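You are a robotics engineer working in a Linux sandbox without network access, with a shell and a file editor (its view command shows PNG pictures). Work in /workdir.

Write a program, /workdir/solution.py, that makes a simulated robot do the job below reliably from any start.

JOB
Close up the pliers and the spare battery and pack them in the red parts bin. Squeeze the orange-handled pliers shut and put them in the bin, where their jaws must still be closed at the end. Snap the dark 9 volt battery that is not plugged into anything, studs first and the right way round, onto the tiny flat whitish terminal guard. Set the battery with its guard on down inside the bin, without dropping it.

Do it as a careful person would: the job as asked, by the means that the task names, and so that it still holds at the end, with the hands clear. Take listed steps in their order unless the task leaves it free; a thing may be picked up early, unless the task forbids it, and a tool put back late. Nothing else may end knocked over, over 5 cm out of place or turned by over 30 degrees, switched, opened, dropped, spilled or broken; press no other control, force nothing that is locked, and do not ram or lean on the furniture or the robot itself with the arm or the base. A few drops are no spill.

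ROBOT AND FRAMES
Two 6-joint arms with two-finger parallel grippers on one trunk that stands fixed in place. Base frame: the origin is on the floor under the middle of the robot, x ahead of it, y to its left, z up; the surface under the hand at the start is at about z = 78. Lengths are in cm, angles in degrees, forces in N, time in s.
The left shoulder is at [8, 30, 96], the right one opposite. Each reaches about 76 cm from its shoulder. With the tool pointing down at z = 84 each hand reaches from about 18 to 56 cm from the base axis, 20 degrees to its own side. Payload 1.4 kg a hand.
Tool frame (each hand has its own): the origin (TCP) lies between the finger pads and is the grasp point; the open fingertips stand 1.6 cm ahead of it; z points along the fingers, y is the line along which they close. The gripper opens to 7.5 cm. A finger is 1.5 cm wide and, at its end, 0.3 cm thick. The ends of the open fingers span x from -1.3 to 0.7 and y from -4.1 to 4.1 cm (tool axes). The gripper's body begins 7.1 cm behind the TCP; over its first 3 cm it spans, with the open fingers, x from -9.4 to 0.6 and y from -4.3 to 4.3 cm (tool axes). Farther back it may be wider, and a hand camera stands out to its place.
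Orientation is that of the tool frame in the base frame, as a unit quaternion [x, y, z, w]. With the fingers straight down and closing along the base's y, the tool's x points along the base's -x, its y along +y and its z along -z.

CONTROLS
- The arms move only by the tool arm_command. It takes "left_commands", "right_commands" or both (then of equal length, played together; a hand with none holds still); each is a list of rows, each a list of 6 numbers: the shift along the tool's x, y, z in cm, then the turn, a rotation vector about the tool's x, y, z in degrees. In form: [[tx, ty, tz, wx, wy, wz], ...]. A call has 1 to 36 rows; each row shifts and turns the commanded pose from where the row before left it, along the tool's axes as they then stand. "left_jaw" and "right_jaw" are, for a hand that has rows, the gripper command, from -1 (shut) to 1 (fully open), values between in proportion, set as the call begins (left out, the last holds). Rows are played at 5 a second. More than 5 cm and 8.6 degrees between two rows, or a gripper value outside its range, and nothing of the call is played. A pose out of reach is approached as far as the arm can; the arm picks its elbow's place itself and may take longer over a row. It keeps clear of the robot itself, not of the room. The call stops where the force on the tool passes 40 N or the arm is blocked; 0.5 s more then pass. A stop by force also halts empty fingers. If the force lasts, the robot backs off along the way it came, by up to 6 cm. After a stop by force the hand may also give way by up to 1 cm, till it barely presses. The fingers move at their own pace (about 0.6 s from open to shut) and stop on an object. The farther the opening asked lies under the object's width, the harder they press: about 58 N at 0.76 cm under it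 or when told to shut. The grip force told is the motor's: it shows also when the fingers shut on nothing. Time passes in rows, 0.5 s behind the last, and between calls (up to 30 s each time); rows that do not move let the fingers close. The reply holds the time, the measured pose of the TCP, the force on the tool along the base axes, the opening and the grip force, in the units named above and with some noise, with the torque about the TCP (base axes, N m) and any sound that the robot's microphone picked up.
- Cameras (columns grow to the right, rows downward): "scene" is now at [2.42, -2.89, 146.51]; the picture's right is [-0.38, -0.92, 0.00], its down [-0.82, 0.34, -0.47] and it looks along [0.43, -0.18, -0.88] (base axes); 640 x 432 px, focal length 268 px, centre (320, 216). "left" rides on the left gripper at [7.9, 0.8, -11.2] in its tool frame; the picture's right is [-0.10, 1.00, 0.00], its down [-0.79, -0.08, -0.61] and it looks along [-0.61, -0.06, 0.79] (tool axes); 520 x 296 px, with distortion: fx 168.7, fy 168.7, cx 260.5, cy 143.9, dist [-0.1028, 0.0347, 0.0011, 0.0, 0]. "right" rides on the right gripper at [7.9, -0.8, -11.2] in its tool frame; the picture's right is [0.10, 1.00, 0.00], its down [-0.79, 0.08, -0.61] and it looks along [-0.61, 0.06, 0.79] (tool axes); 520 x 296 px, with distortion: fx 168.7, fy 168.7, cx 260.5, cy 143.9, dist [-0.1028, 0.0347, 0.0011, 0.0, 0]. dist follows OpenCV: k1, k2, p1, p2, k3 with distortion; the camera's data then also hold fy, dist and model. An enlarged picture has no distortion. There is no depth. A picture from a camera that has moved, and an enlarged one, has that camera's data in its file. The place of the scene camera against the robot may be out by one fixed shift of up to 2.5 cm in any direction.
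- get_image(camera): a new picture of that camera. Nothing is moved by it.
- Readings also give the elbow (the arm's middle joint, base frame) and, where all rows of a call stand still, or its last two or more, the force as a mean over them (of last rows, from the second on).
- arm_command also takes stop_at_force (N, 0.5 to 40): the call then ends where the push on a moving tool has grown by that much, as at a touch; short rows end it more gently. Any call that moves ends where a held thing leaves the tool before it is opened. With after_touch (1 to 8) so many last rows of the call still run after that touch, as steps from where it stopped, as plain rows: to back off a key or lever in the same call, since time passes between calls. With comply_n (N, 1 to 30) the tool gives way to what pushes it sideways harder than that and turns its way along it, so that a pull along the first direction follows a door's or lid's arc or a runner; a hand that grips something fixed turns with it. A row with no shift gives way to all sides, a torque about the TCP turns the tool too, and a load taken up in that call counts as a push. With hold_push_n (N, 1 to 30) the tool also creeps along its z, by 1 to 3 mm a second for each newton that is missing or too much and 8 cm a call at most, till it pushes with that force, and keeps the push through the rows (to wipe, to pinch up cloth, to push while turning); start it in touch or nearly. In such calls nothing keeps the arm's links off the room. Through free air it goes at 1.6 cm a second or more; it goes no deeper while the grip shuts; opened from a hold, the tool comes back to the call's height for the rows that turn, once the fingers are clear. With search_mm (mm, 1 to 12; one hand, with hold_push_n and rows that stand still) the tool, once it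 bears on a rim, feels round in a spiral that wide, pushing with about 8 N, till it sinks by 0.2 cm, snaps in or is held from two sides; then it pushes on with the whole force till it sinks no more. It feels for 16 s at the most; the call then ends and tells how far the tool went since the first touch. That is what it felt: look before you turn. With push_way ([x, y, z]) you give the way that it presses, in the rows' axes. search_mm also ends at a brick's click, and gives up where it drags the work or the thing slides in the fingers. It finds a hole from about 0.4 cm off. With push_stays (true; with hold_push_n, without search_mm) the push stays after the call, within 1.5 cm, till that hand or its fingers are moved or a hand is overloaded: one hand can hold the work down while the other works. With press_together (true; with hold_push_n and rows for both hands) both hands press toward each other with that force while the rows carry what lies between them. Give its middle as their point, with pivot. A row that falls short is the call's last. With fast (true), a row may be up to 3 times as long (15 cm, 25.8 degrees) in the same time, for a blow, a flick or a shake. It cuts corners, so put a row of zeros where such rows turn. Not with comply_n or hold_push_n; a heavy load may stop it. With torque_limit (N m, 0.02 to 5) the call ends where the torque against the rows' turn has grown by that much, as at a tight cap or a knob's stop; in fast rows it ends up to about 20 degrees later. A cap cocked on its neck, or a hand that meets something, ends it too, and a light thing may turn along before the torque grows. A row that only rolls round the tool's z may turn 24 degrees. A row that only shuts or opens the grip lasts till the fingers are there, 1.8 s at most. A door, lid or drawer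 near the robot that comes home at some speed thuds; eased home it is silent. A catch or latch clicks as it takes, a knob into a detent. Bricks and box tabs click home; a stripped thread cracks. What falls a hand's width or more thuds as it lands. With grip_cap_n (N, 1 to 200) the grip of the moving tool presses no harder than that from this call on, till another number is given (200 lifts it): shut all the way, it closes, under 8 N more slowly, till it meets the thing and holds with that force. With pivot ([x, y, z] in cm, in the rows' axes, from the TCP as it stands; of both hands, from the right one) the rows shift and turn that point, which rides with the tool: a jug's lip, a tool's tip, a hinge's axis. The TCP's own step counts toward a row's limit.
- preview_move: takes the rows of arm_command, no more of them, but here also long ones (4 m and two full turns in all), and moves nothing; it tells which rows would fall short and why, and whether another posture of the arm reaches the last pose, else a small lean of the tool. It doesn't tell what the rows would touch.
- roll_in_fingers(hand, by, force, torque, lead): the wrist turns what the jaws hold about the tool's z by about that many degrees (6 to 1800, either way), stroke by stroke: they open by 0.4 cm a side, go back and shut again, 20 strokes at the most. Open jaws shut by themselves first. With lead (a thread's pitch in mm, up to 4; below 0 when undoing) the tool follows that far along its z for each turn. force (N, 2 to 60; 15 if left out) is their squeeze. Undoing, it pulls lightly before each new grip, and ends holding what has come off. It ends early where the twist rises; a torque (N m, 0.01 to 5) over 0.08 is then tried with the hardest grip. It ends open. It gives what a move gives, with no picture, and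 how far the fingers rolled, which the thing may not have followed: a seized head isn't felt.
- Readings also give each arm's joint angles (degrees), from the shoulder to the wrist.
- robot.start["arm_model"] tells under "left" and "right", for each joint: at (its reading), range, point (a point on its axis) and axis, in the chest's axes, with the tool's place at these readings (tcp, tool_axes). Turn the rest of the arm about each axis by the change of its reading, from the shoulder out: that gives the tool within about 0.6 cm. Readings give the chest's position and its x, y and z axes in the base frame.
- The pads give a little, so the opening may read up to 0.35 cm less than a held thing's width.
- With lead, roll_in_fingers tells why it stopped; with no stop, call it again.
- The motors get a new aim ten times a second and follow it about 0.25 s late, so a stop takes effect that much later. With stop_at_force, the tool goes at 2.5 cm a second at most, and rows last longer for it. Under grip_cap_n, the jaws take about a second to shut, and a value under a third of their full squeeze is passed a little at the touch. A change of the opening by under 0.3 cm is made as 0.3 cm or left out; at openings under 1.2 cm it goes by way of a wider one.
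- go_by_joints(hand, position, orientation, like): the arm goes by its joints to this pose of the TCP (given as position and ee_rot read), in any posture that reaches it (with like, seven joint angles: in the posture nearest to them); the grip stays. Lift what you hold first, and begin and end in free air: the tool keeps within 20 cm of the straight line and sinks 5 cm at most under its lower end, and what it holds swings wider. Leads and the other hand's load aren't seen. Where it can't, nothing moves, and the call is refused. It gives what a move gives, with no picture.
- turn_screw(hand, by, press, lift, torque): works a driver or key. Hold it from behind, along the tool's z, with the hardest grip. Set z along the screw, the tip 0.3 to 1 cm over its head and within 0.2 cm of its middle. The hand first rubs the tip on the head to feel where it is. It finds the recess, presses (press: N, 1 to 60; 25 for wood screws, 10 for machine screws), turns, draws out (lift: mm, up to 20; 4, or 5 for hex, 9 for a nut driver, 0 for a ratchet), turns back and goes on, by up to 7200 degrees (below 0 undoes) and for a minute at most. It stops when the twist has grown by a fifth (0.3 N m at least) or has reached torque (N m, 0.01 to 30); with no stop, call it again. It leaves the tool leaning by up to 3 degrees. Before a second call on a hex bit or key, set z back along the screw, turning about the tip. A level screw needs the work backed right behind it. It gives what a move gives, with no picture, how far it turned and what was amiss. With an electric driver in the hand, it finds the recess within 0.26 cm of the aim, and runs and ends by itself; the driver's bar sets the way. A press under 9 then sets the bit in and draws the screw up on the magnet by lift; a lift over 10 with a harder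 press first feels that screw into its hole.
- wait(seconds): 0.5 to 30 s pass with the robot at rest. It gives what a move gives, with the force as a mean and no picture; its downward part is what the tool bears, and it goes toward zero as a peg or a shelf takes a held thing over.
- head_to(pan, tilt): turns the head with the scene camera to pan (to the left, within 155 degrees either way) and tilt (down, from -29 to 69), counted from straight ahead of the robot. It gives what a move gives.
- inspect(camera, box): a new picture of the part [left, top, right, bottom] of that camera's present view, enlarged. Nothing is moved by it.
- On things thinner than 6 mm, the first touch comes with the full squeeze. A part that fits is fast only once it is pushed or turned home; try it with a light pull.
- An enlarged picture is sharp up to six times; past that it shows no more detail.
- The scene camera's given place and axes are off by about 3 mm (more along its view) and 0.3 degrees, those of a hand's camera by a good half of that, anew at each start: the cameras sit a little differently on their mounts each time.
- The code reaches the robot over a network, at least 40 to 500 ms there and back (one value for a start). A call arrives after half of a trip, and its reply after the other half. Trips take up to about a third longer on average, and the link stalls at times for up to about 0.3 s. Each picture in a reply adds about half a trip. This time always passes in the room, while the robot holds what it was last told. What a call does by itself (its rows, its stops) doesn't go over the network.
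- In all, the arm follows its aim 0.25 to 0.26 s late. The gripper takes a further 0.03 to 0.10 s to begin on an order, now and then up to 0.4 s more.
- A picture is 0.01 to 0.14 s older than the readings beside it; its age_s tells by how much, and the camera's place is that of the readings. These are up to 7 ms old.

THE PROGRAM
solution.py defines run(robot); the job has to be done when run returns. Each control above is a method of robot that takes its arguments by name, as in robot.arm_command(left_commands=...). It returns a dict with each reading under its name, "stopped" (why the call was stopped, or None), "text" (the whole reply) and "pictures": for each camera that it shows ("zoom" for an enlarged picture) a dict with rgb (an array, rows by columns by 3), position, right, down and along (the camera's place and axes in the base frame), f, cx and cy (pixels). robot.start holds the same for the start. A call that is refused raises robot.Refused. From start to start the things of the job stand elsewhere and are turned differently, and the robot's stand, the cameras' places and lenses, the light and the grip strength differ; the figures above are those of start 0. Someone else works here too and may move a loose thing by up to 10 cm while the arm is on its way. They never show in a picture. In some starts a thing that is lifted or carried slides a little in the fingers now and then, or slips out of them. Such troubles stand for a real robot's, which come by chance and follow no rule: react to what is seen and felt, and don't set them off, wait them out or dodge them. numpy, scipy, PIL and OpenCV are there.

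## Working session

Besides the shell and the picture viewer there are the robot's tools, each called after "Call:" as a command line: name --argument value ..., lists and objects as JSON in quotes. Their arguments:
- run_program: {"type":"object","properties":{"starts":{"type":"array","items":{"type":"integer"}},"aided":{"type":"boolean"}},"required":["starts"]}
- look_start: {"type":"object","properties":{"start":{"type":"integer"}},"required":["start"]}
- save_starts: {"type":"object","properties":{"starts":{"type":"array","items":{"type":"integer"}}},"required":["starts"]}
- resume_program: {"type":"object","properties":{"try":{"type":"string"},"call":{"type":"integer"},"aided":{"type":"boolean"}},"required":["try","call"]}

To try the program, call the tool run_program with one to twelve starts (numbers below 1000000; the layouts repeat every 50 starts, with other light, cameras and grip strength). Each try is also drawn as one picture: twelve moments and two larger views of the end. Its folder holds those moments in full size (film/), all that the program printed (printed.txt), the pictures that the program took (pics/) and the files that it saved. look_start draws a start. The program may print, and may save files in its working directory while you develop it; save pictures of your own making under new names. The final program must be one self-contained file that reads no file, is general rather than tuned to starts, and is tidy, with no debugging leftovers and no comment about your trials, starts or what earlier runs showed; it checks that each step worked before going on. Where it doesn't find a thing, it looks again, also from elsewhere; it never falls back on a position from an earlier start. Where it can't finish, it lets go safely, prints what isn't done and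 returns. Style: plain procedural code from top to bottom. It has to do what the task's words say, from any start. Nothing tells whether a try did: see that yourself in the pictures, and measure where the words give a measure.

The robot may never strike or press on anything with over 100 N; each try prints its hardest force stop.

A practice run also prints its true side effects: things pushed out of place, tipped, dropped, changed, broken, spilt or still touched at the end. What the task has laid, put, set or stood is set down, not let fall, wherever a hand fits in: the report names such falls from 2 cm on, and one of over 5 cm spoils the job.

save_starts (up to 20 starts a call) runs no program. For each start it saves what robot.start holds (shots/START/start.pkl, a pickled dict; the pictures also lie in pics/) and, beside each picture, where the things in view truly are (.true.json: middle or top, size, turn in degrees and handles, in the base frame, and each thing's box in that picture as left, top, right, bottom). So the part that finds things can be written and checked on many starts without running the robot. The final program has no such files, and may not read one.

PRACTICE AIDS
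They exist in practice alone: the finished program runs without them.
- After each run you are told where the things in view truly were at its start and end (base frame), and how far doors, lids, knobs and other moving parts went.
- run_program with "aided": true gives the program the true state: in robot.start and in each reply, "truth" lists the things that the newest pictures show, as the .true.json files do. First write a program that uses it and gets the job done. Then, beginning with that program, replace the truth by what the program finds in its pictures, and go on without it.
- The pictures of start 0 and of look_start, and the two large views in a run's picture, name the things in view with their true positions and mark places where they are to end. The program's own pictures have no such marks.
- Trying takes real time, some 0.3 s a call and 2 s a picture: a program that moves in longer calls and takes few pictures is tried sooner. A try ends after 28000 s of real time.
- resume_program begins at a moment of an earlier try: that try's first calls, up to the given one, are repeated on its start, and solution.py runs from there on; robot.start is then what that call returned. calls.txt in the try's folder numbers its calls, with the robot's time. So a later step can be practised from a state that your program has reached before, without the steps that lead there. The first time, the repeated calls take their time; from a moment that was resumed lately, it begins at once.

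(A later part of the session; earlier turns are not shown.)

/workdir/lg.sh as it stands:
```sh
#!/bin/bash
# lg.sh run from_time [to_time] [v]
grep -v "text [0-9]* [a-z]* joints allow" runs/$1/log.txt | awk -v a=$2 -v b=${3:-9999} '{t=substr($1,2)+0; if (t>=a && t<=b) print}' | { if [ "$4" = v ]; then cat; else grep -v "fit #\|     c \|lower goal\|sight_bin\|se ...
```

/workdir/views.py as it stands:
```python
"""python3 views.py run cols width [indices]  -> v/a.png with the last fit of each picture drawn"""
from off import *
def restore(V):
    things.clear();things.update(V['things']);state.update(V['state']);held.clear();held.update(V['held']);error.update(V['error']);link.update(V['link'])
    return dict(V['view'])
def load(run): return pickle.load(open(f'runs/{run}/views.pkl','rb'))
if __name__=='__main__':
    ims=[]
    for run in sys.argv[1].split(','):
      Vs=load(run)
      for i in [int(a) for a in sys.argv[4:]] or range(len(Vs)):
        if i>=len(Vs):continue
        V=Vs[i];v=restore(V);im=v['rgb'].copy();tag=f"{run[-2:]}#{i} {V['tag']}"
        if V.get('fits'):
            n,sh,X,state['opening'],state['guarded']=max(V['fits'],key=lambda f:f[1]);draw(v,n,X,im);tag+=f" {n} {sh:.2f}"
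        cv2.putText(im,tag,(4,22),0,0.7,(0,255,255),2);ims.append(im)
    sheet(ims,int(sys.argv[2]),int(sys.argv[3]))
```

```bash
cd /workdir && W=200 ./lg.sh 027_start1 204 222 v | cut -c1-200; echo; W=200 ./lg.sh 027_start1 284 320 v | grep -v "fit #" | cut -c1-170; grep -n "text" runs/027_start1/log.txt | cut -c1-250 | head
```

```text
[204] fit #40 left pliers 0.90 moved [-0.07 -0.06 -0.01] [-0.04 0.02 -0.05]
[204] fit #40 left pliers 0.90 moved [0. 0. 0.] [-0.01 0. 0. ]
[204] fit #40 left pliers 0.65 moved [ 0.03 -0.13 -0.13] [-0.01 0. 1.47]
[204] fit #40 left pliers 0.64 moved [-0.04 -0.11 -0.13] [-0. -0. 2.57]
[204] look -> left pliers [ 32.4 -22.65 78. ] y-91.3 t0.0 err [-1.33 0.08 -1.45] [ 0.9 1.18 -1. ] TRUE [35.9, -17.2, 78.9] y-90.0 t0 pivot [34.6, -21.4, 78.9] open 0.0
[204] lower goal [ 32.6 -18.12 79.69]
[206] c [ 32.62 -18.22 82.3 ] r [-0.37 0.17 -0.1 ] F [1.4, -3.0, 1.0] gap 7.5 strain [-0.08 0.06 -0.54] 
[206] c [ 32.53 -18.09 81.73] r [-0.14 0.08 -0.08] F [0.7, -1.6, 2.0] gap 7.5 strain [-0.01 0.03 -0.57] 
[207] c [ 32.63 -18.25 81.55] r [-0.37 -0.15 -0.02] F [-0.2, 1.3, 2.5] gap 7.5 strain [-0.05 0.17 -1. ] 
[208] c [ 32.62 -18.14 80.77] r [-0.13 0.12 0.07] F [0.4, -1.0, 1.8] gap 7.5 strain [-0.07 0.2 -0.81] 
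[209] c [ 32.61 -18.12 80.53] r [ 0.04 0.02 -0.32] F [-1.3, 1.4, 1.2] gap 7.5 strain [-0.09 0.2 -0.88] 
[210] c [ 32.55 -18.08 79.99] r [ 0.22 -0.04 0.11] F [4.1, -5.2, 0.1] gap 7.5 strain [-0.03 0.16 -0.63] 
[210] c [ 32.47 -17.97 79.69] r [0.48 0.21 0.12] F [-1.6, 3.9, 1.4] gap 7.5 strain [ 0.09 0.02 -0.64] 
[210] lower -> left height 0.00 off [-0.13 0.15 0. ] [0.48 0.21 0.12] F [-1.6, 3.9, 1.4]
[213] set_gap -> left 0.0: 6.55 force 50.0
[217] PRINT Trouble: the left hand was held up.
[221] route -> left to [34.67 38.08 97.55] q [ 25. -1. 105. 63. -33. 66.] least 2.61 top 102 call 201

[284] sight_bin -> left False err [-2.01 0.33 -1.19] [ 2.15 0.64 -0.5 ]
[286] check_grip -> slid 0.14 gap 6.49 in tool [-3.03 -0.08 3.94] now [53.77 -9.17 83.35] y-76.5 t14.6 TRUE [55.8, -4.3, 83.9] y-76.0 t14 pivot [55.6, -8.7, 84.2] open -0
[289] lower goal [52.42 -4.62 81.21]
[290] c [52.62 -4.55 85.3 ] r [-0.19 -0.26 0.28] F [-6.3, 4.1, -1.9] gap 6.47 strain [ 0.82 -0.52 1.11] 
[291] c [52.36 -4.62 84.65] r [ 0.19 0.01 -0.08] F [0.5, -0.4, -0.9] gap 6.47 strain [ 0.91 -0.53 1.15] 
[292] c [52.33 -4.58 83.9 ] r [ 0.45 0.43 -0.15] F [-7.2, 5.0, -1.8] gap 6.47 strain [ 1.02 -0.58 1.31] 
[292] c [52.58 -4.58 83.49] r [ 0.09 -0.06 0.02] F [-3.9, 2.5, -2.2] gap 6.47 strain [ 0.9 -0.64 1.13] 
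[293] c [52.43 -4.75 82.89] r [ 0.11 -0.1 -0.14] F [-4.3, 3.3, -0.9] gap 6.47 strain [ 0.94 -0.53 1.13] 
[294] c [52.5 -4.6 82.33] r [ 0.12 -0.07 -0.07] F [0.2, -0.9, -1.3] gap 6.47 strain [ 0.89 -0.56 1.09] 
[295] c [52.41 -4.53 81.88] r [ 0.09 -0.06 0.02] F [1.0, -1.6, -1.7] gap 6.47 strain [ 0.92 -0.66 1.24] 
[296] c [52.45 -4.64 81.73] r [ 0.02 -0.15 0.02] F [-0.5, 1.1, -0.9] gap 6.47 strain [ 0.89 -0.64 1.09] 
[297] c [52.51 -4.58 81.73] r [-0.01 -0.11 0.18] F [0.3, -0.4, 0.1] gap 6.47 strain [ 0.81 -0.68 0.79] 
[297] c [52.51 -4.67 81.73] r [-0.06 -0.23 0.03] F [0.9, -0.4, 0.6] gap 6.47 strain [ 0.73 -0.64 0.49] 
[298] c [52.53 -4.66 81.57] r [-0.16 -0.3 0.12] F [-5.0, 4.6, -0.5] gap 6.47 strain [ 0.63 -0.6 0.35] 
[299] c [52.51 -4.73 81.57] r [-0.29 -0.35 -0.05] F [5.4, -2.8, 0.8] gap 6.47 strain [ 0.55 -0.49 0.05] 
[300] c [52.56 -4.71 81.44] r [-0.21 -0.42 -0.02] F [0.7, -1.6, 0.6] gap 6.47 strain [ 0.41 -0.4 -0.13] 
[301] c [52.58 -4.72 81.35] r [-0.21 -0.42 -0.02] F [0.7, -1.0, 1.3] gap 6.47 strain [ 0.26 -0.3 -0.35] 
[302] c [52.57 -4.72 81.19] r [-0.26 -0.54 -0.17] F [-1.2, 0.7, 0.7] gap 6.47 strain [ 0.11 -0.2 -0.49] 
[302] c [52.54 -4.74 80.99] r [-0.19 -0.46 -0.18] F [-5.3, 3.1, 1.2] gap 6.47 strain [-0.02 -0.07 -0.6 ] 
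[303] c [52.61 -4.64 80.9 ] r [-0.21 -0.42 -0.02] F [0.4, -1.6, 1.8] gap 6.47 strain [-0.21 -0.05 -0.82] 
[304] c [52.48 -4.73 80.67] r [-0.19 -0.27 -0.15] F [-1.3, 0.3, 2.1] gap 6.47 strain [-0.28 0.07 -0.89] 
[305] c [52.56 -4.65 80.7 ] r [-0.19 -0.27 -0.15] F [2.6, -1.1, 3.1] gap 6.47 strain [-0.43 0.1 -1.22] 
[306] c [52.44 -4.85 80.67] r [-0.34 -0.19 -0.01] F [3.6, -1.9, 3.2] gap 6.47 strain [-0.46 0.34 -1.48] 
[307] c [52.51 -4.69 80.6 ] r [-0.42 -0.19 0.22] F [-8.8, 6.0, 2.4] gap 6.47 strain [-0.55 0.41 -1.71] 
[308] c [52.56 -4.66 80.67] r [-0.43 -0.23 0.15] F [-2.6, 2.0, 1.8] gap 6.47 strain [-0.68 0.45 -1.2 ] 
[308] lower -> left height -0.60 off [ 0.14 -0.05 -0.53] [-0.43 -0.23 0.15] F [-2.6, 2.0, 1.8]
[311] set_gap -> left 7.4: 7.38 force 0.0
[314] PRINT Trouble: the left hand was held up.
[318] route -> left to [33.99 38.33 97.81] q [ 25. -1. 105. 63. -33. 66.] least 0.62 top 99 call 305
1:[1]   text 2 taken
```

```bash
cd /workdir && W=200 ./lg.sh 027_start12 0 260 | cut -c1-200 | head -70; W=200 ./lg.sh 027_start12 228 250 v | head -30
```

```text
[1] text 2 taken
[1] route -> right to [ 36. -38. 99.] q [-25. -1. 105. 63. 33. -66.] least 6.00 top 99 call 2
[5] route -> left to [36. 38. 99.] q [ 25. -1. 105. 63. -33. 66.] least 6.00 top 99 call 4
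[9] find -> bin [ 54.25 -11.94 78. ] y178.4 t0.0 open 30 head -0.50 TRUE [53.4, -11.2, 84.2] y178.0 t0
[9] find -> pliers [ 37.08 -27.69 78. ] y-64.1 t0.0 open 30 head -0.50 TRUE [37.0, -22.7, 78.9] y-79.0 t0 pivot [36.6, -27.1, 78.9] open 30.0
[9] find -> battery [54.01 19.26 78. ] y-90.0 t0.0 open 30 head -0.50 TRUE [53.0, 20.0, 80.3] y-90.0 t0
[9] find -> guard [37.68 4.61 78. ] y-139.7 t0.0 open 30 head -0.50 TRUE [36.8, 5.4, 78.3] y-140.0 t0
[21] route -> right to [ 38.81 -31.25 83.68] q [ -2. 19. 115. 40. -8. 60.] least 2.61 top 99 call 16
[29] PRINT Trouble: the pliers is not where it was.
[34] route -> right to [ 36.87 -38.79 99.36] q [-25. -1. 105. 63. 33. -66.] least 5.11 top 99 call 26
[42] find -> bin [ 54.25 -11.94 78. ] y178.4 t0.0 open 24 head -0.52 TRUE [53.4, -11.2, 84.2] y178.0 t0
[42] find -> pliers [ 39.07 -20.68 78. ] y-27.3 t0.0 open 30 head -0.52 TRUE [36.3, -16.2, 78.9] y-42.0 t0 pivot [38.6, -20.0, 78.9] open 30.0
[42] find -> battery [54.02 19.26 78. ] y-90.0 t0.0 open 30 head -0.52 TRUE [53.0, 20.0, 80.3] y-90.0 t0
[42] find -> guard [37.67 4.61 78. ] y-139.8 t0.0 open 30 head -0.52 TRUE [36.8, 5.4, 78.3] y-140.0 t0
[53] route -> left to [ 41.32 -21.84 83.49] q [-62. 56. 66. 12. 29. -22.] least 1.88 top 107 call 40
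[69] route -> left to [ 41.32 -21.84 83.49] q [-61. 54. 67. 11. 24. -26.] least 1.88 top 86 call 52
[79] look -> left pliers [ 38.68 -20.27 78. ] y-27.7 t0.0 err [ 1.19 0.47 -2.3 ] [ 4.94 -1.04 -0.13] TRUE [36.3, -16.2, 78.9] y-42.0 t0 pivot [38.6, -20.0, 78.9] open 30.0
[84] look -> left pliers [ 38.49 -20.28 78. ] y-26.8 t0.0 err [ 1.19 0.47 -2.44] [ 4.93 -1.06 -0.13] TRUE [36.3, -16.2, 78.9] y-42.0 t0 pivot [38.6, -20.0, 78.9] open 30.0
[93] lower -> left height 0.02 off [-0.03 -0.11 0.02] [-0.18 0.09 -0.1 ] F [-0.5, 0.6, 1.5]
[103] look -> left pliers [ 39.09 -20.54 78. ] y-28.2 t0.0 err [ 1.19 0.47 -2.14] [ 4.94 -1.04 -0.13] TRUE [35.5, -16.6, 78.9] y-28.0 t0 pivot [38.7, -19.7, 78.9] open -0.0
[103] choose -> pliers right width 6.5 grip z [ 0.5 0. -0.87] goal [ 56.54 -16.76 78.64] y-84.4 t13.5 final True
[103] route -> left to [37.19 38.47 96.86] q [ 25. -1. 105. 63. -33. 66.] least 2.61 top 109 call 86
[122] route -> right to [ 35.13 -18.31 83.69] q [ 31. 9. 131. 22. -25. 54.] least 2.20 top 99 call 95
[128] look -> right pliers [ 39.04 -20.3 78. ] y-28.2 t0.0 err [ 0.56 -0.77 0.19] [-0.3 -1.78 -1.47] TRUE [35.5, -16.6, 78.9] y-28.0 t0 pivot [38.7, -19.7, 78.9] open -0.0
[131] look -> right pliers [ 39.08 -20.44 78. ] y-28.4 t0.0 err [ 0.55 -0.77 0.16] [-0.34 -1.84 -1.47] TRUE [35.5, -16.6, 78.9] y-28.0 t0 pivot [38.7, -19.7, 78.9] open -0.0
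[139] lower -> right height -0.04 off [-0.03 -0.04 -0.04] [-0.07 -0. -0.07] F [0.1, 0.4, 2.0]
[146] check_grip -> slid 0.92 gap 6.5 in tool [-2.89 0.32 3.68] now [ 39.07 -19.97 81.9 ] y-24.2 t1.4 TRUE [35.2, -16.3, 82.9] y-24.0 t0 pivot [38.5, -19.2, 82.8] open -0.0
[146] choose -> pliers right width 6.5 grip z [ 0.51 -0.04 -0.86] goal [ 56.83 -16.64 78.63] y-80.4 t12.9 final True
[146] route -> right to [ 55.76 -12.46 84.47] q [ 25. 62. 42. 75. -29. 112.] least 0.64 top 98 call 118
[158] check_grip -> slid 0.18 gap 6.49 in tool [-2.9 0.28 3.76] now [ 56.95 -13.75 89.44] y-76.9 t19.5 TRUE [56.2, -9.2, 91.2] y-77.0 t19 pivot [56.0, -13.5, 90.0] open -0.0
[158] route -> right to [ 55.76 -12.46 84.47] q [ 24. 62. 43. 75. -27. 111.] least 0.59 top 100 call 126
[189] check_grip -> slid 0.07 gap 6.49 in tool [-2.92 0.28 3.8 ] now [ 56.93 -16.67 82.45] y-80.7 t13.2 TRUE [56.6, -12.0, 83.7] y-80.0 t11 pivot [56.1, -16.4, 83.2] open -0.0
[204] lower -> right height 0.20 off [-0.01 -0. 0.24] [-0.12 0.32 -0.05] F [-2.0, -1.9, -1.9]
[212] look -> right pliers [ 56.93 -16.7 78.4 ] y-80.7 t0.0 err [ 0.63 -0.26 0.12] [-1.73 -3.39 -1.62] TRUE [56.6, -11.8, 79.3] y-79.0 t0 pivot [56.1, -16.2, 79.3] open -0.0
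[212] choose -> battery left width 2.6 grip z [ 0. 0.34 -0.94] goal [37.67 4.61 78.6 ] y-139.8 t0.0 final True
[212] route -> right to [ 36.63 -38.26 99.12] q [-25. -1. 105. 63. 33. -66.] least 1.11 top 107 call 179
[236] route -> left to [53.63 19.26 86.61] q [-12. 39. 72. 49. -1. -13.] least 2.39 top 97 call 194
[243] PRINT Trouble: the battery is not where it was.
[243] route -> left to [37.19 38.47 96.86] q [ 25. -1. 105. 63. -33. 66.] least 3.14 top 97 call 200
[249] find -> bin None open 0 head -0.52 TRUE [53.4, -11.2, 84.2] y179.0 t0
[249] find -> battery [54.01 19.26 78. ] y-90.0 t0.0 open 0 head -0.52 TRUE [53.0, 20.0, 80.3] y-90.0 t0
[249] find -> guard [37.67 4.61 78. ] y-139.8 t0.0 open 0 head -0.52 TRUE [36.8, 5.4, 78.3] y-140.0 t0
[249] PRINT Trouble: the bin cannot be found.
[249] find -> bin None open 0 head -0.52 TRUE [53.4, -11.2, 84.2] y179.0 t0
[249] find -> battery [54.01 19.26 78. ] y-90.1 t0.0 open 0 head -0.52 TRUE [53.0, 20.0, 80.3] y-90.0 t0
[249] find -> guard [37.67 4.61 78. ] y-139.8 t0.0 open 0 head -0.52 TRUE [36.8, 5.4, 78.3] y-140.0 t0
[249] PRINT Trouble: the bin cannot be found.
[249] find -> bin None open 0 head -0.52 TRUE [53.4, -11.2, 84.2] y179.0 t0
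[249] find -> battery [54.02 19.26 78. ] y-90.0 t0.0 open 0 head -0.52 TRUE [53.0, 20.0, 80.3] y-90.0 t0
[249] find -> guard [37.66 4.6 78. ] y-139.8 t0.0 open 0 head -0.52 TRUE [36.8, 5.4, 78.3] y-140.0 t0
[249] PRINT Trouble: the bin cannot be found.
[249] find -> bin None open 0 head -0.52 TRUE [53.4, -11.2, 84.2] y179.0 t0
[249] find -> battery [54.01 19.26 78. ] y-90.1 t0.0 open 0 head -0.52 TRUE [53.0, 20.0, 80.3] y-90.0 t0
[249] find -> guard [37.67 4.61 78. ] y-139.8 t0.0 open 0 head -0.52 TRUE [36.8, 5.4, 78.3] y-140.0 t0
[249] PRINT Trouble: the bin cannot be found.
[249] find -> bin None open 0 head -0.52 TRUE [53.4, -11.2, 84.2] y179.0 t0
[249] find -> battery [54.02 19.26 78. ] y-90.0 t0.0 open 0 head -0.52 TRUE [53.0, 20.0, 80.3] y-90.0 t0
[249] find -> guard [37.67 4.61 78. ] y-139.8 t0.0 open 0 head -0.52 TRUE [36.8, 5.4, 78.3] y-140.0 t0
[249] PRINT Trouble: the bin cannot be found.
[249] find -> bin None open 0 head -0.52 TRUE [53.4, -11.2, 84.2] y179.0 t0
[249] find -> battery [54.01 19.26 78. ] y-90.0 t0.0 open 0 head -0.52 TRUE [53.0, 20.0, 80.3] y-90.0 t0
[249] find -> guard [37.67 4.61 78. ] y-139.8 t0.0 open 0 head -0.52 TRUE [36.8, 5.4, 78.3] y-140.0 t0
[249] PRINT Trouble: the bin cannot be found.
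[249] find -> bin None open 0 head -0.52 TRUE [53.4, -11.2, 84.2] y179.0 t0
[249] find -> battery [54.01 19.26 78. ] y-90.0 t0.0 open 0 head -0.52 TRUE [53.0, 20.0, 80.3] y-90.0 t0
[249] find -> guard [37.67 4.61 78. ] y-139.8 t0.0 open 0 head -0.52 TRUE [36.8, 5.4, 78.3] y-140.0 t0
[249] PRINT Trouble: the bin cannot be found.
[249] find -> bin None open 0 head -0.52 TRUE [53.4, -11.2, 84.2] y179.0 t0
[249] find -> battery [54.01 19.26 78. ] y-90.1 t0.0 open 0 head -0.52 TRUE [53.0, 20.0, 80.3] y-90.0 t0
[249] find -> guard [37.67 4.61 78. ] y-139.8 t0.0 open 0 head -0.52 TRUE [36.8, 5.4, 78.3] y-140.0 t0
[236] set_gap -> left 4.2: 4.19 force 0.1
[236] route -> left to [53.63 19.26 86.61] q [-12. 39. 72. 49. -1. -13.] least 2.39 top 97 call 194
[243] fit #46 left bin 0.27 moved [ 1. -0.75 -1.31] [ 1.91 -0.3 3.73]
[243] fit #46 left bin 0.27 moved [ 0. -0. -0.01] [ 0.03 -0.08 -0.01]
[243] sight_bin -> left False err [ 1.19 0.47 -2.14] [ 4.94 -1.04 -0.13]
[243] fit #47 left battery 0.52 moved [ 0.72 0.05 -0.78] [0.02 0. 3.33]
[243] PRINT Trouble: the battery is not where it was.
[243] route -> left to [37.19 38.47 96.86] q [ 25. -1. 105. 63. -33. 66.] least 3.14 top 97 call 200
[249] find -> bin None open 0 head -0.52 TRUE [53.4, -11.2, 84.2] y179.0 t0
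[249] find -> battery [54.01 19.26 78. ] y-90.0 t0.0 open 0 head -0.52 TRUE [53.0, 20.0, 80.3] y-90.0 t0
[249] find -> guard [37.67 4.61 78. ] y-139.8 t0.0 open 0 head -0.52 TRUE [36.8, 5.4, 78.3] y-140.0 t0
[249] PRINT Trouble: the bin cannot be found.
[249] find -> bin None open 0 head -0.52 TRUE [53.4, -11.2, 84.2] y179.0 t0
[249] find -> battery [54.01 19.26 78. ] y-90.1 t0.0 open 0 head -0.52 TRUE [53.0, 20.0, 80.3] y-90.0 t0
[249] find -> guard [37.67 4.61 78. ] y-139.8 t0.0 open 0 head -0.52 TRUE [36.8, 5.4, 78.3] y-140.0 t0
[249] PRINT Trouble: the bin cannot be found.
[249] find -> bin None open 0 head -0.52 TRUE [53.4, -11.2, 84.2] y179.0 t0
[249] find -> battery [54.02 19.26 78. ] y-90.0 t0.0 open 0 head -0.52 TRUE [53.0, 20.0, 80.3] y-90.0 t0
[249] find -> guard [37.66 4.6 78. ] y-139.8 t0.0 open 0 head -0.52 TRUE [36.8, 5.4, 78.3] y-140.0 t0
[249] PRINT Trouble: the bin cannot be found.
[249] find -> bin None open 0 head -0.52 TRUE [53.4, -11.2, 84.2] y179.0 t0
[249] find -> battery [54.01 19.26 78. ] y-90.1 t0.0 open 0 head -0.52 TRUE [53.0, 20.0, 80.3] y-90.0 t0
[249] find -> guard [37.67 4.61 78. ] y-139.8 t0.0 open 0 head -0.52 TRUE [36.8, 5.4, 78.3] y-140.0 t0
[249] PRINT Trouble: the bin cannot be found.
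[249] find -> bin None open 0 head -0.52 TRUE [53.4, -11.2, 84.2] y179.0 t0
[249] find -> battery [54.02 19.26 78. ] y-90.0 t0.0 open 0 head -0.52 TRUE [53.0, 20.0, 80.3] y-90.0 t0
[249] find -> guard [37.67 4.61 78. ] y-139.8 t0.0 open 0 head -0.52 TRUE [36.8, 5.4, 78.3] y-140.0 t0
[249] PRINT Trouble: the bin cannot be found.
[249] find -> bin None open 0 head -0.52 TRUE [53.4, -11.2, 84.2] y179.0 t0
[249] find -> battery [54.01 19.26 78. ] y-90.0 t0.0 open 0 head -0.52 TRUE [53.0, 20.0, 80.3] y-90.0 t0
```

```bash
cd /workdir && W=220 ./lg.sh 027_start31 0 200 v | grep -v "     c \|lower goal" | awk 'NR>10' | cut -c1-220
```

```text
[10] fit #6 right bin 1.00 moved [ 1.13 1.16 -1.21] [-2.43 -1.6 0.75]
[10] fit #6 right bin 1.00 moved [ 0. 0. -0.] [ 0. -0. -0.]
[10] sight_bin -> right True err [-1.58 0.31 -0.3 ] [ 2.42 1.61 -0.75]
[24] set_gap -> right 5.8: 5.81 force 0.1
[24] route -> right to [ 38.88 -13.68 83.68] q [ 24. 29. 99. 46. -11. 56.] least 2.61 top 99 call 16
[30] fit #8 right bin 1.00 moved [-1.23 -0.32 0.79] [ 1.94 -0.5 3.05]
[30] fit #8 right bin 1.00 moved [-0. -0. 0.] [0. 0. 0.]
[30] sight_bin -> right True err [-1.53 -0.38 -0.11] [ 0.47 2.04 -0.84]
[30] fit #9 right pliers 0.19 moved [-0.2 -0.31 0.03] [ 0. -0. -3.05]
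[30] fit #9 right pliers 0.18 moved [0.15 0.04 0. ] [0. 0. 0.09]
[30] fit #9 right pliers 0.17 moved [0.07 0.01 0. ] [ 0. 0. -0.04]
[30] fit #9 right pliers 0.19 moved [-0.01 -0.02 0. ] [ 0. 0. -0.3]
[30] PRINT Trouble: the pliers is not where it was.
[36] route -> right to [ 34.47 -38.38 98.89] q [-25. -1. 105. 63. 33. -66.] least 6.00 top 99 call 25
[42] find -> bin [53.28 10.59 78. ] y-0.2 t0.0 open 24 head -0.68 TRUE [54.8, 10.3, 84.2] y0.0 t0
[42] find -> pliers [ 31.61 -20.84 78. ] y-93.0 t0.0 open 27 head -0.68 TRUE [35.4, -17.5, 78.9] y-105.0 t0 pivot [33.1, -21.3, 78.9] open 24.8
[42] find -> battery [51.31 25.27 78. ] y-96.0 t0.0 open 27 head -0.68 TRUE [53.0, 25.0, 80.3] y-90.0 t0
[42] find -> guard [38.41 15.42 78. ] y-156.8 t0.0 open 27 head -0.68 TRUE [40.0, 15.1, 78.3] y-157.0 t0
[42] fit #15 left bin 0.92 moved [0.01 0.41 0.01] [-0.05 0.09 -0.06]
[42] fit #15 left bin 0.92 moved [-0. 0. -0.] [ 0. 0. -0.]
[42] sight_bin -> left True err [-1.49 0.65 0.54] [-0.72 -1.37 -0.17]
[42] fit #16 right bin 1.00 moved [ 1.24 1.58 -1.66] [-1.95 0.65 3.53]
[42] fit #16 right bin 1.00 moved [ 0. 0. -0.] [-0.01 -0.01 -0. ]
[42] sight_bin -> right True err [-1.65 0.27 -0.3 ] [ 2.45 1.47 -0.73]
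[56] set_gap -> right 5.8: 5.81 force 0.0
[56] route -> right to [ 31.4 -24.8 83.68] q [ 9. 8. 128. 45. -12. 102.] least 2.63 top 99 call 38
[66] sight_bin -> right False err [-1.65 0.27 -0.3 ] [ 2.45 1.47 -0.73]
[66] fit #18 right pliers 0.92 moved [ 0.09 0.07 -0.05] [0.01 0. 0.4 ]
[66] fit #18 right pliers 0.63 moved [-0.05 -0.18 0.15] [ 0. -0. -1.66]
[66] fit #18 right pliers 0.88 moved [ 0.01 -0.02 0.17] [-0. 0. -0.42]
[66] fit #18 right pliers 0.92 moved [ 0. -0. -0.01] [ 0. 0. -0.]
[66] fit #18 right pliers 0.83 moved [ 0.02 0.04 -0.17] [ 0. -0. 0.64]
[66] look -> right pliers [ 31.61 -20.84 78. ] y-93.0 t0.0 err [-1.42 0.02 -0.24] [ 2.44 1.46 -1.13] TRUE [35.4, -17.5, 78.9] y-105.0 t0 pivot [33.1, -21.3, 78.9] open 24.8
[69] fit #19 right pliers 0.92 moved [-0. -0.02 0.01] [ 0.01 -0. -0.01]
[69] fit #19 right pliers 0.74 moved [-0.04 -0.15 0.22] [-0. -0. -1.24]
[69] fit #19 right pliers 0.90 moved [ 0.01 -0.01 0.17] [ 0. 0. -0.4]
[69] fit #19 right pliers 0.92 moved [-0. 0. 0.] [ 0. -0. 0.]
[69] fit #19 right pliers 0.85 moved [ 0.04 0.04 -0.16] [ 0. -0. 0.7]
[69] look -> right pliers [ 31.61 -20.86 78. ] y-93.0 t0.0 err [-1.41 0.02 -0.26] [ 2.43 1.46 -1.13] TRUE [35.4, -17.5, 78.9] y-105.0 t0 pivot [33.1, -21.3, 78.9] open 24.8
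[71] c [ 31.4 -24.77 81.93] r [-0.2 -0.02 -0. ] F [0.0, -0.9, 0.6] gap 5.81 strain [-0.28 0.05 -0.32] 
[72] c [ 31.36 -24.77 81.38] r [-0.2 -0.02 -0. ] F [-0.8, -1.4, 1.2] gap 5.81 strain [-0.24 0.01 -0.37] 
[73] c [ 31.41 -24.76 80.69] r [ 0.29 -0.03 0.07] F [0.9, -0.3, 1.8] gap 5.81 strain [-0.26 -0.04 -0.27] 
[74] c [ 31.35 -24.78 80.46] r [ 0.3 0.12 -0.1 ] F [0.5, -0.2, 2.2] gap 5.81 strain [-0.21 -0.08 -0.35] 
[75] c [ 31.34 -24.8 80.05] r [-0.01 0.47 0.05] F [-2.7, -0.8, 2.6] gap 5.81 strain [-0.15 -0.09 -0.23] 
[76] c [ 31.5 -24.78 79.76] r [ 0.12 -0.36 -0.06] F [1.0, 0.3, 1.5] gap 5.81 strain [-0.24 -0.13 -0.24] 
[77] c [ 31.45 -24.78 79.74] r [-0.04 -0.35 -0.06] F [0.2, -0.2, 1.5] gap 5.81 strain [-0.29 -0.16 -0.31] 
[77] lower -> right height 0.06 off [0.05 0.03 0.06] [-0.04 -0.35 -0.06] F [0.2, -0.2, 1.5]
[81] set_gap -> right 0.0: 2.27 force 53.7
[84] set_gap -> right 3.9: 3.85 force 0.0
[88] fit #20 right pliers 0.83 moved [-0.03 0.12 0.14] [ 0. 0. -0.48]
[88] fit #20 right pliers 0.83 moved [-0. 0.01 0.02] [0. 0. 0.02]
[88] fit #20 right pliers 0.66 moved [ 0. 0.08 -0.22] [ 0. -0. 0.2]
[88] fit #20 right pliers 0.61 moved [ 0.01 0.19 -0.28] [ 0. -0. 0.12]
[88] look -> right pliers [ 31.69 -20.61 78. ] y-93.5 t0.0 err [-1.42 0.02 -0.42] [ 2.43 1.46 -1.13] TRUE [34.6, -16.8, 78.9] y-93.0 t0 pivot [33.1, -21.0, 78.9] open 0.0
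[88] choose -> pliers left width 6.5 grip z [ 0.5 0. -0.87] goal [56.35 15.17 78.82] y80.7 t18.1 final True
[88] route -> right to [ 34.58 -37.98 98.58] q [-25. -1. 105. 63. 33. -66.] least 3.41 top 99 call 63
[104] set_gap -> left 7.5: 7.5 force 0.0
[104] route -> left to [ 32.06 -16.09 83.69] q [-56. 54. 62. 41. -18. 33.] least 2.20 top 100 call 70
[118] sight_bin -> left False err [-1.49 0.65 0.54] [-0.72 -1.37 -0.17]
[118] fit #21 left pliers 0.89 moved [0.61 2.28 1. ] [ 0.07 -0.01 0.35]
[118] fit #21 left pliers 0.90 moved [0. 0.03 0.01] [ 0.01 -0. -0.01]
[118] fit #21 left pliers 0.69 moved [-0.06 -0.47 -0.38] [-0. -0. 0.25]
[118] fit #21 left pliers 0.56 moved [-0.02 -0.23 -0.18] [ 0. -0. 2.42]
[118] look -> left pliers [ 31.69 -20.61 78. ] y-93.5 t0.0 err [-1.73 -0.23 -0.48] [-0.81 -1.35 -0.51] TRUE [34.6, -16.8, 78.9] y-93.0 t0 pivot [33.1, -21.0, 78.9] open 0.0
[123] fit #22 left pliers 0.88 moved [-0.06 -0.16 0.01] [ 0.04 -0. 0.01]
[123] fit #22 left pliers 0.88 moved [-0. -0. -0.] [ 0.01 -0. -0. ]
[123] fit #22 left pliers 0.68 moved [-0.08 -0.56 -0.38] [-0. -0. 0.39]
[123] fit #22 left pliers 0.60 moved [-0.03 -0.26 -0.19] [ 0. -0. 2.46]
[123] look -> left pliers [ 31.74 -20.66 78. ] y-93.5 t0.0 err [-1.73 -0.23 -0.5 ] [-0.86 -1.35 -0.5 ] TRUE [34.6, -16.8, 78.9] y-93.0 t0 pivot [33.1, -21.0, 78.9] open 0.0
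[124] c [ 32.19 -16.31 82.9 ] r [-0.59 -0.27 -0.18] F [3.3, -3.0, 0.7] gap 7.5 strain [0.16 0.03 0.17] 
[126] c [ 32.25 -16.13 82.68] r [-0.26 -0.21 0.06] F [1.7, -3.0, 1.0] gap 7.5 strain [ 0.03 0.01 -0.21] 
[127] c [ 32.11 -16.17 82.42] r [-0.26 -0.26 -0.1 ] F [-2.7, 4.2, -0.1] gap 7.5 strain [ 0.04 0.04 -0.55] 
[128] c [ 32.22 -16.2 81.93] r [-0.24 -0.15 0.3 ] F [-7.1, 8.5, -0.3] gap 7.5 strain [-0.07 0.11 -0.65] 
[129] c [ 32.19 -16.25 81.51] r [-0.42 -0.17 0.22] F [-3.7, 5.4, 1.6] gap 7.5 strain [-0.15 0.23 -0.83] 
[130] c [ 31.9 -16.01 80.58] r [ 0.51 0.26 -0.24] F [1.8, -1.8, 0.9] gap 7.5 strain [ 0.05 0.11 -0.51] 
[131] c [ 32.1 -16.16 80.42] r [ 0.09 0.06 -0.1 ] F [-5.7, 7.0, 0.6] gap 7.5 strain [ 0.06 0.14 -0.65] 
[132] c [ 32.27 -16.2 80.37] r [-0.16 -0.16 -0.04] F [-0.8, -1.0, 2.2] gap 7.5 strain [-0.09 0.19 -0.89] 
[133] c [ 32.15 -16.12 80.02] r [-0.08 -0.09 -0.06] F [1.2, -1.9, 1.8] gap 7.5 strain [-0.12 0.17 -0.84] 
[134] c [ 32. -16.04 79.42] r [ 0.26 0.08 -0.02] F [-6.7, 8.4, 0.8] gap 7.5 strain [-0.01 0.08 -0.54] 
[134] lower -> left height -0.26 off [-0.11 0.1 -0.26] [ 0.26 0.08 -0.02] F [-6.7, 8.4, 0.8]
[138] set_gap -> left 0.0: 6.25 force 56.8
[143] PRINT Trouble: the left hand was held up.
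[148] route -> left to [34.27 37.77 98.5 ] q [ 25. -1. 105. 63. -33. 66.] least 2.90 top 99 call 102
[160] find -> bin [53.28 10.58 78. ] y-0.2 t0.0 open 0 head -0.69 TRUE [54.8, 10.3, 84.2] y0.0 t0
[160] find -> battery [51.46 25.35 78. ] y-89.4 t0.0 open 0 head -0.69 TRUE [53.0, 25.0, 80.3] y-90.0 t0
[160] find -> guard [38.42 15.41 78. ] y-156.8 t0.0 open 0 head -0.69 TRUE [40.0, 15.1, 78.3] y-157.0 t0
[160] fit #27 left bin 0.71 moved [ 0.57 -0.42 -0.4 ] [-0.35 1.07 -0.12]
[160] fit #27 left bin 0.71 moved [ 0. -0. -0.] [-0.01 0. -0. ]
[160] sight_bin -> left True err [-1.46 0.02 -0.27] [-0.5 -2.43 -0.39]
[160] fit #28 right bin 1.00 moved [0.04 0.33 0.02] [ 0. -0.06 -0.47]
[160] fit #28 right bin 1.00 moved [ 0. 0. -0.] [ 0. -0. 0.]
[160] sight_bin -> right True err [-1.47 0.39 -0.42] [ 2.42 1.53 -0.67]
[160] choose -> pliers left width 6.25 grip z [ 0.49 0. -0.87] goal [56.05 15.25 78.75] y82.1 t14.6 final True
[160] route -> left to [54.98 10.82 84.4 ] q [ -25. 67. 32. 79. 28. -111.] least 0.47 top 100 call 114
[170] fit #30 left bin 0.75 moved [ 0.03 -0.14 -0.51] [ 0.72 -1.63 3.14]
[170] fit #30 left bin 0.76 moved [0. 0. 0.] [ 0.01 -0.01 -0.01]
[170] sight_bin -> left True err [-1.27 0.71 0.33] [-1.28 -0.81 -0.5 ]
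[173] fit #31 left bin 0.60 moved [-0.2 0.19 0.19] [-0.64 0.14 -1.39]
[173] fit #31 left bin 0.60 moved [-0. -0. 0.] [-0. -0. 0.]
[173] sight_bin -> left True err [-1.7 0.33 0.28] [-0.62 -0.96 0.88]
[176] fit #32 left bin 0.81 moved [-0.28 -0.01 0.21] [-0.39 0.69 -0.85]
[176] fit #32 left bin 0.81 moved [ 0. 0. -0.] [-0. -0. -0.]
[176] sight_bin -> left True err [-1.81 0.47 0.05] [-0.26 -1.65 0.22]
[179] sight_bin -> left False err [-1.81 0.47 0.05] [-0.26 -1.65 0.22]
[180] sight_bin -> left False err [-1.81 0.47 0.05] [-0.26 -1.65 0.22]
[180] fit #33 left pliers 0.14 moved [-0.07 0.04 0.01] [0.01 0.1 0.18]
[180] fit #33 left pliers 0.24 moved [ 0.01 -0.05 0.02] [1.68 0.05 0.57]
[180] PRINT Trouble: the pliers cannot be seen in the fingers.
[180] route -> left to [34.19 38.47 99.05] q [ 25. -1. 105. 63. -33. 66.] least 2.49 top 99 call 123
[192] find -> bin [53.28 10.58 78. ] y-0.2 t0.0 open 0 head -0.69 TRUE [54.8, 10.3, 84.2] y0.0 t0
[192] find -> battery [51.46 25.35 78. ] y-89.4 t0.0 open 0 head -0.69 TRUE [53.0, 25.0, 80.3] y-90.0 t0
[192] find -> guard [38.42 15.41 78. ] y-156.8 t0.0 open 0 head -0.69 TRUE [40.0, 15.1, 78.3] y-157.0 t0
[192] fit #38 left bin 0.75 moved [ 0.36 0.29 -0.46] [0.27 0.6 0.28]
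[192] fit #38 left bin 0.75 moved [-0. -0. -0.] [-0. 0. 0.]
[192] sight_bin -> left True err [-1.84 0.38 0.18] [-0.53 -2.25 -0.06]
[192] fit #39 right bin 0.99 moved [-0.05 0.39 0.02] [-0.03 -0.02 -0.03]
[192] fit #39 right bin 0.99 moved [-0. -0. 0.] [-0. -0. -0.]
[192] sight_bin -> right True err [-1.38 0.41 -0.46] [ 2.45 1.56 -0.63]
[192] choose -> pliers left width 6.25 grip z [ 0.49 0. -0.87] goal [56.17 15.21 78.78] y82.1 t15.7 final True
[192] route -> left to [55.08 10.8 84.47] q [ -26. 67. 33. 77. 28. -111.] least 0.58 top 100 call 135
```

```bash
cd /workdir && python3 views.py 027_start31 3 520 20 22 27 31 32 33 && grep "check_grip\|truth" runs/027_start31/log.txt | cut -c1-250 | sed 's/  */ /g'
```

```text
[437] check_grip -> slid 1.52 gap 6.25 in tool [-2.84 0.02 3.41] now [35.74 -4.31 81.82] y-88.4 t5.9 TRUE [38.7, -1.4, 83.4] y-82.0 t3 pivot [38.0, -5.8, 83.5] open -0.0
[440] check_grip -> slid 0.09 gap 6.25 in tool [-2.88 0.04 3.34] now [35.46 -4.68 81.83] y-90.0 t0.4 TRUE [38.4, -1.7, 83.0] y-83.0 t9 pivot [37.7, -6.0, 83.7] open -0.0
[479] truth bin [54.8, 10.3, 84.2] y0.0 t0
[479] truth battery [53.0, 25.0, 80.3] y-90.0 t0
[479] truth guard [40.0, 15.1, 78.3] y-157.0 t0
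[479] truth pliers [38.5, -1.7, 78.9] y-83.0 t0 pivot [37.8, -6.1, 78.9] open 0.0
```

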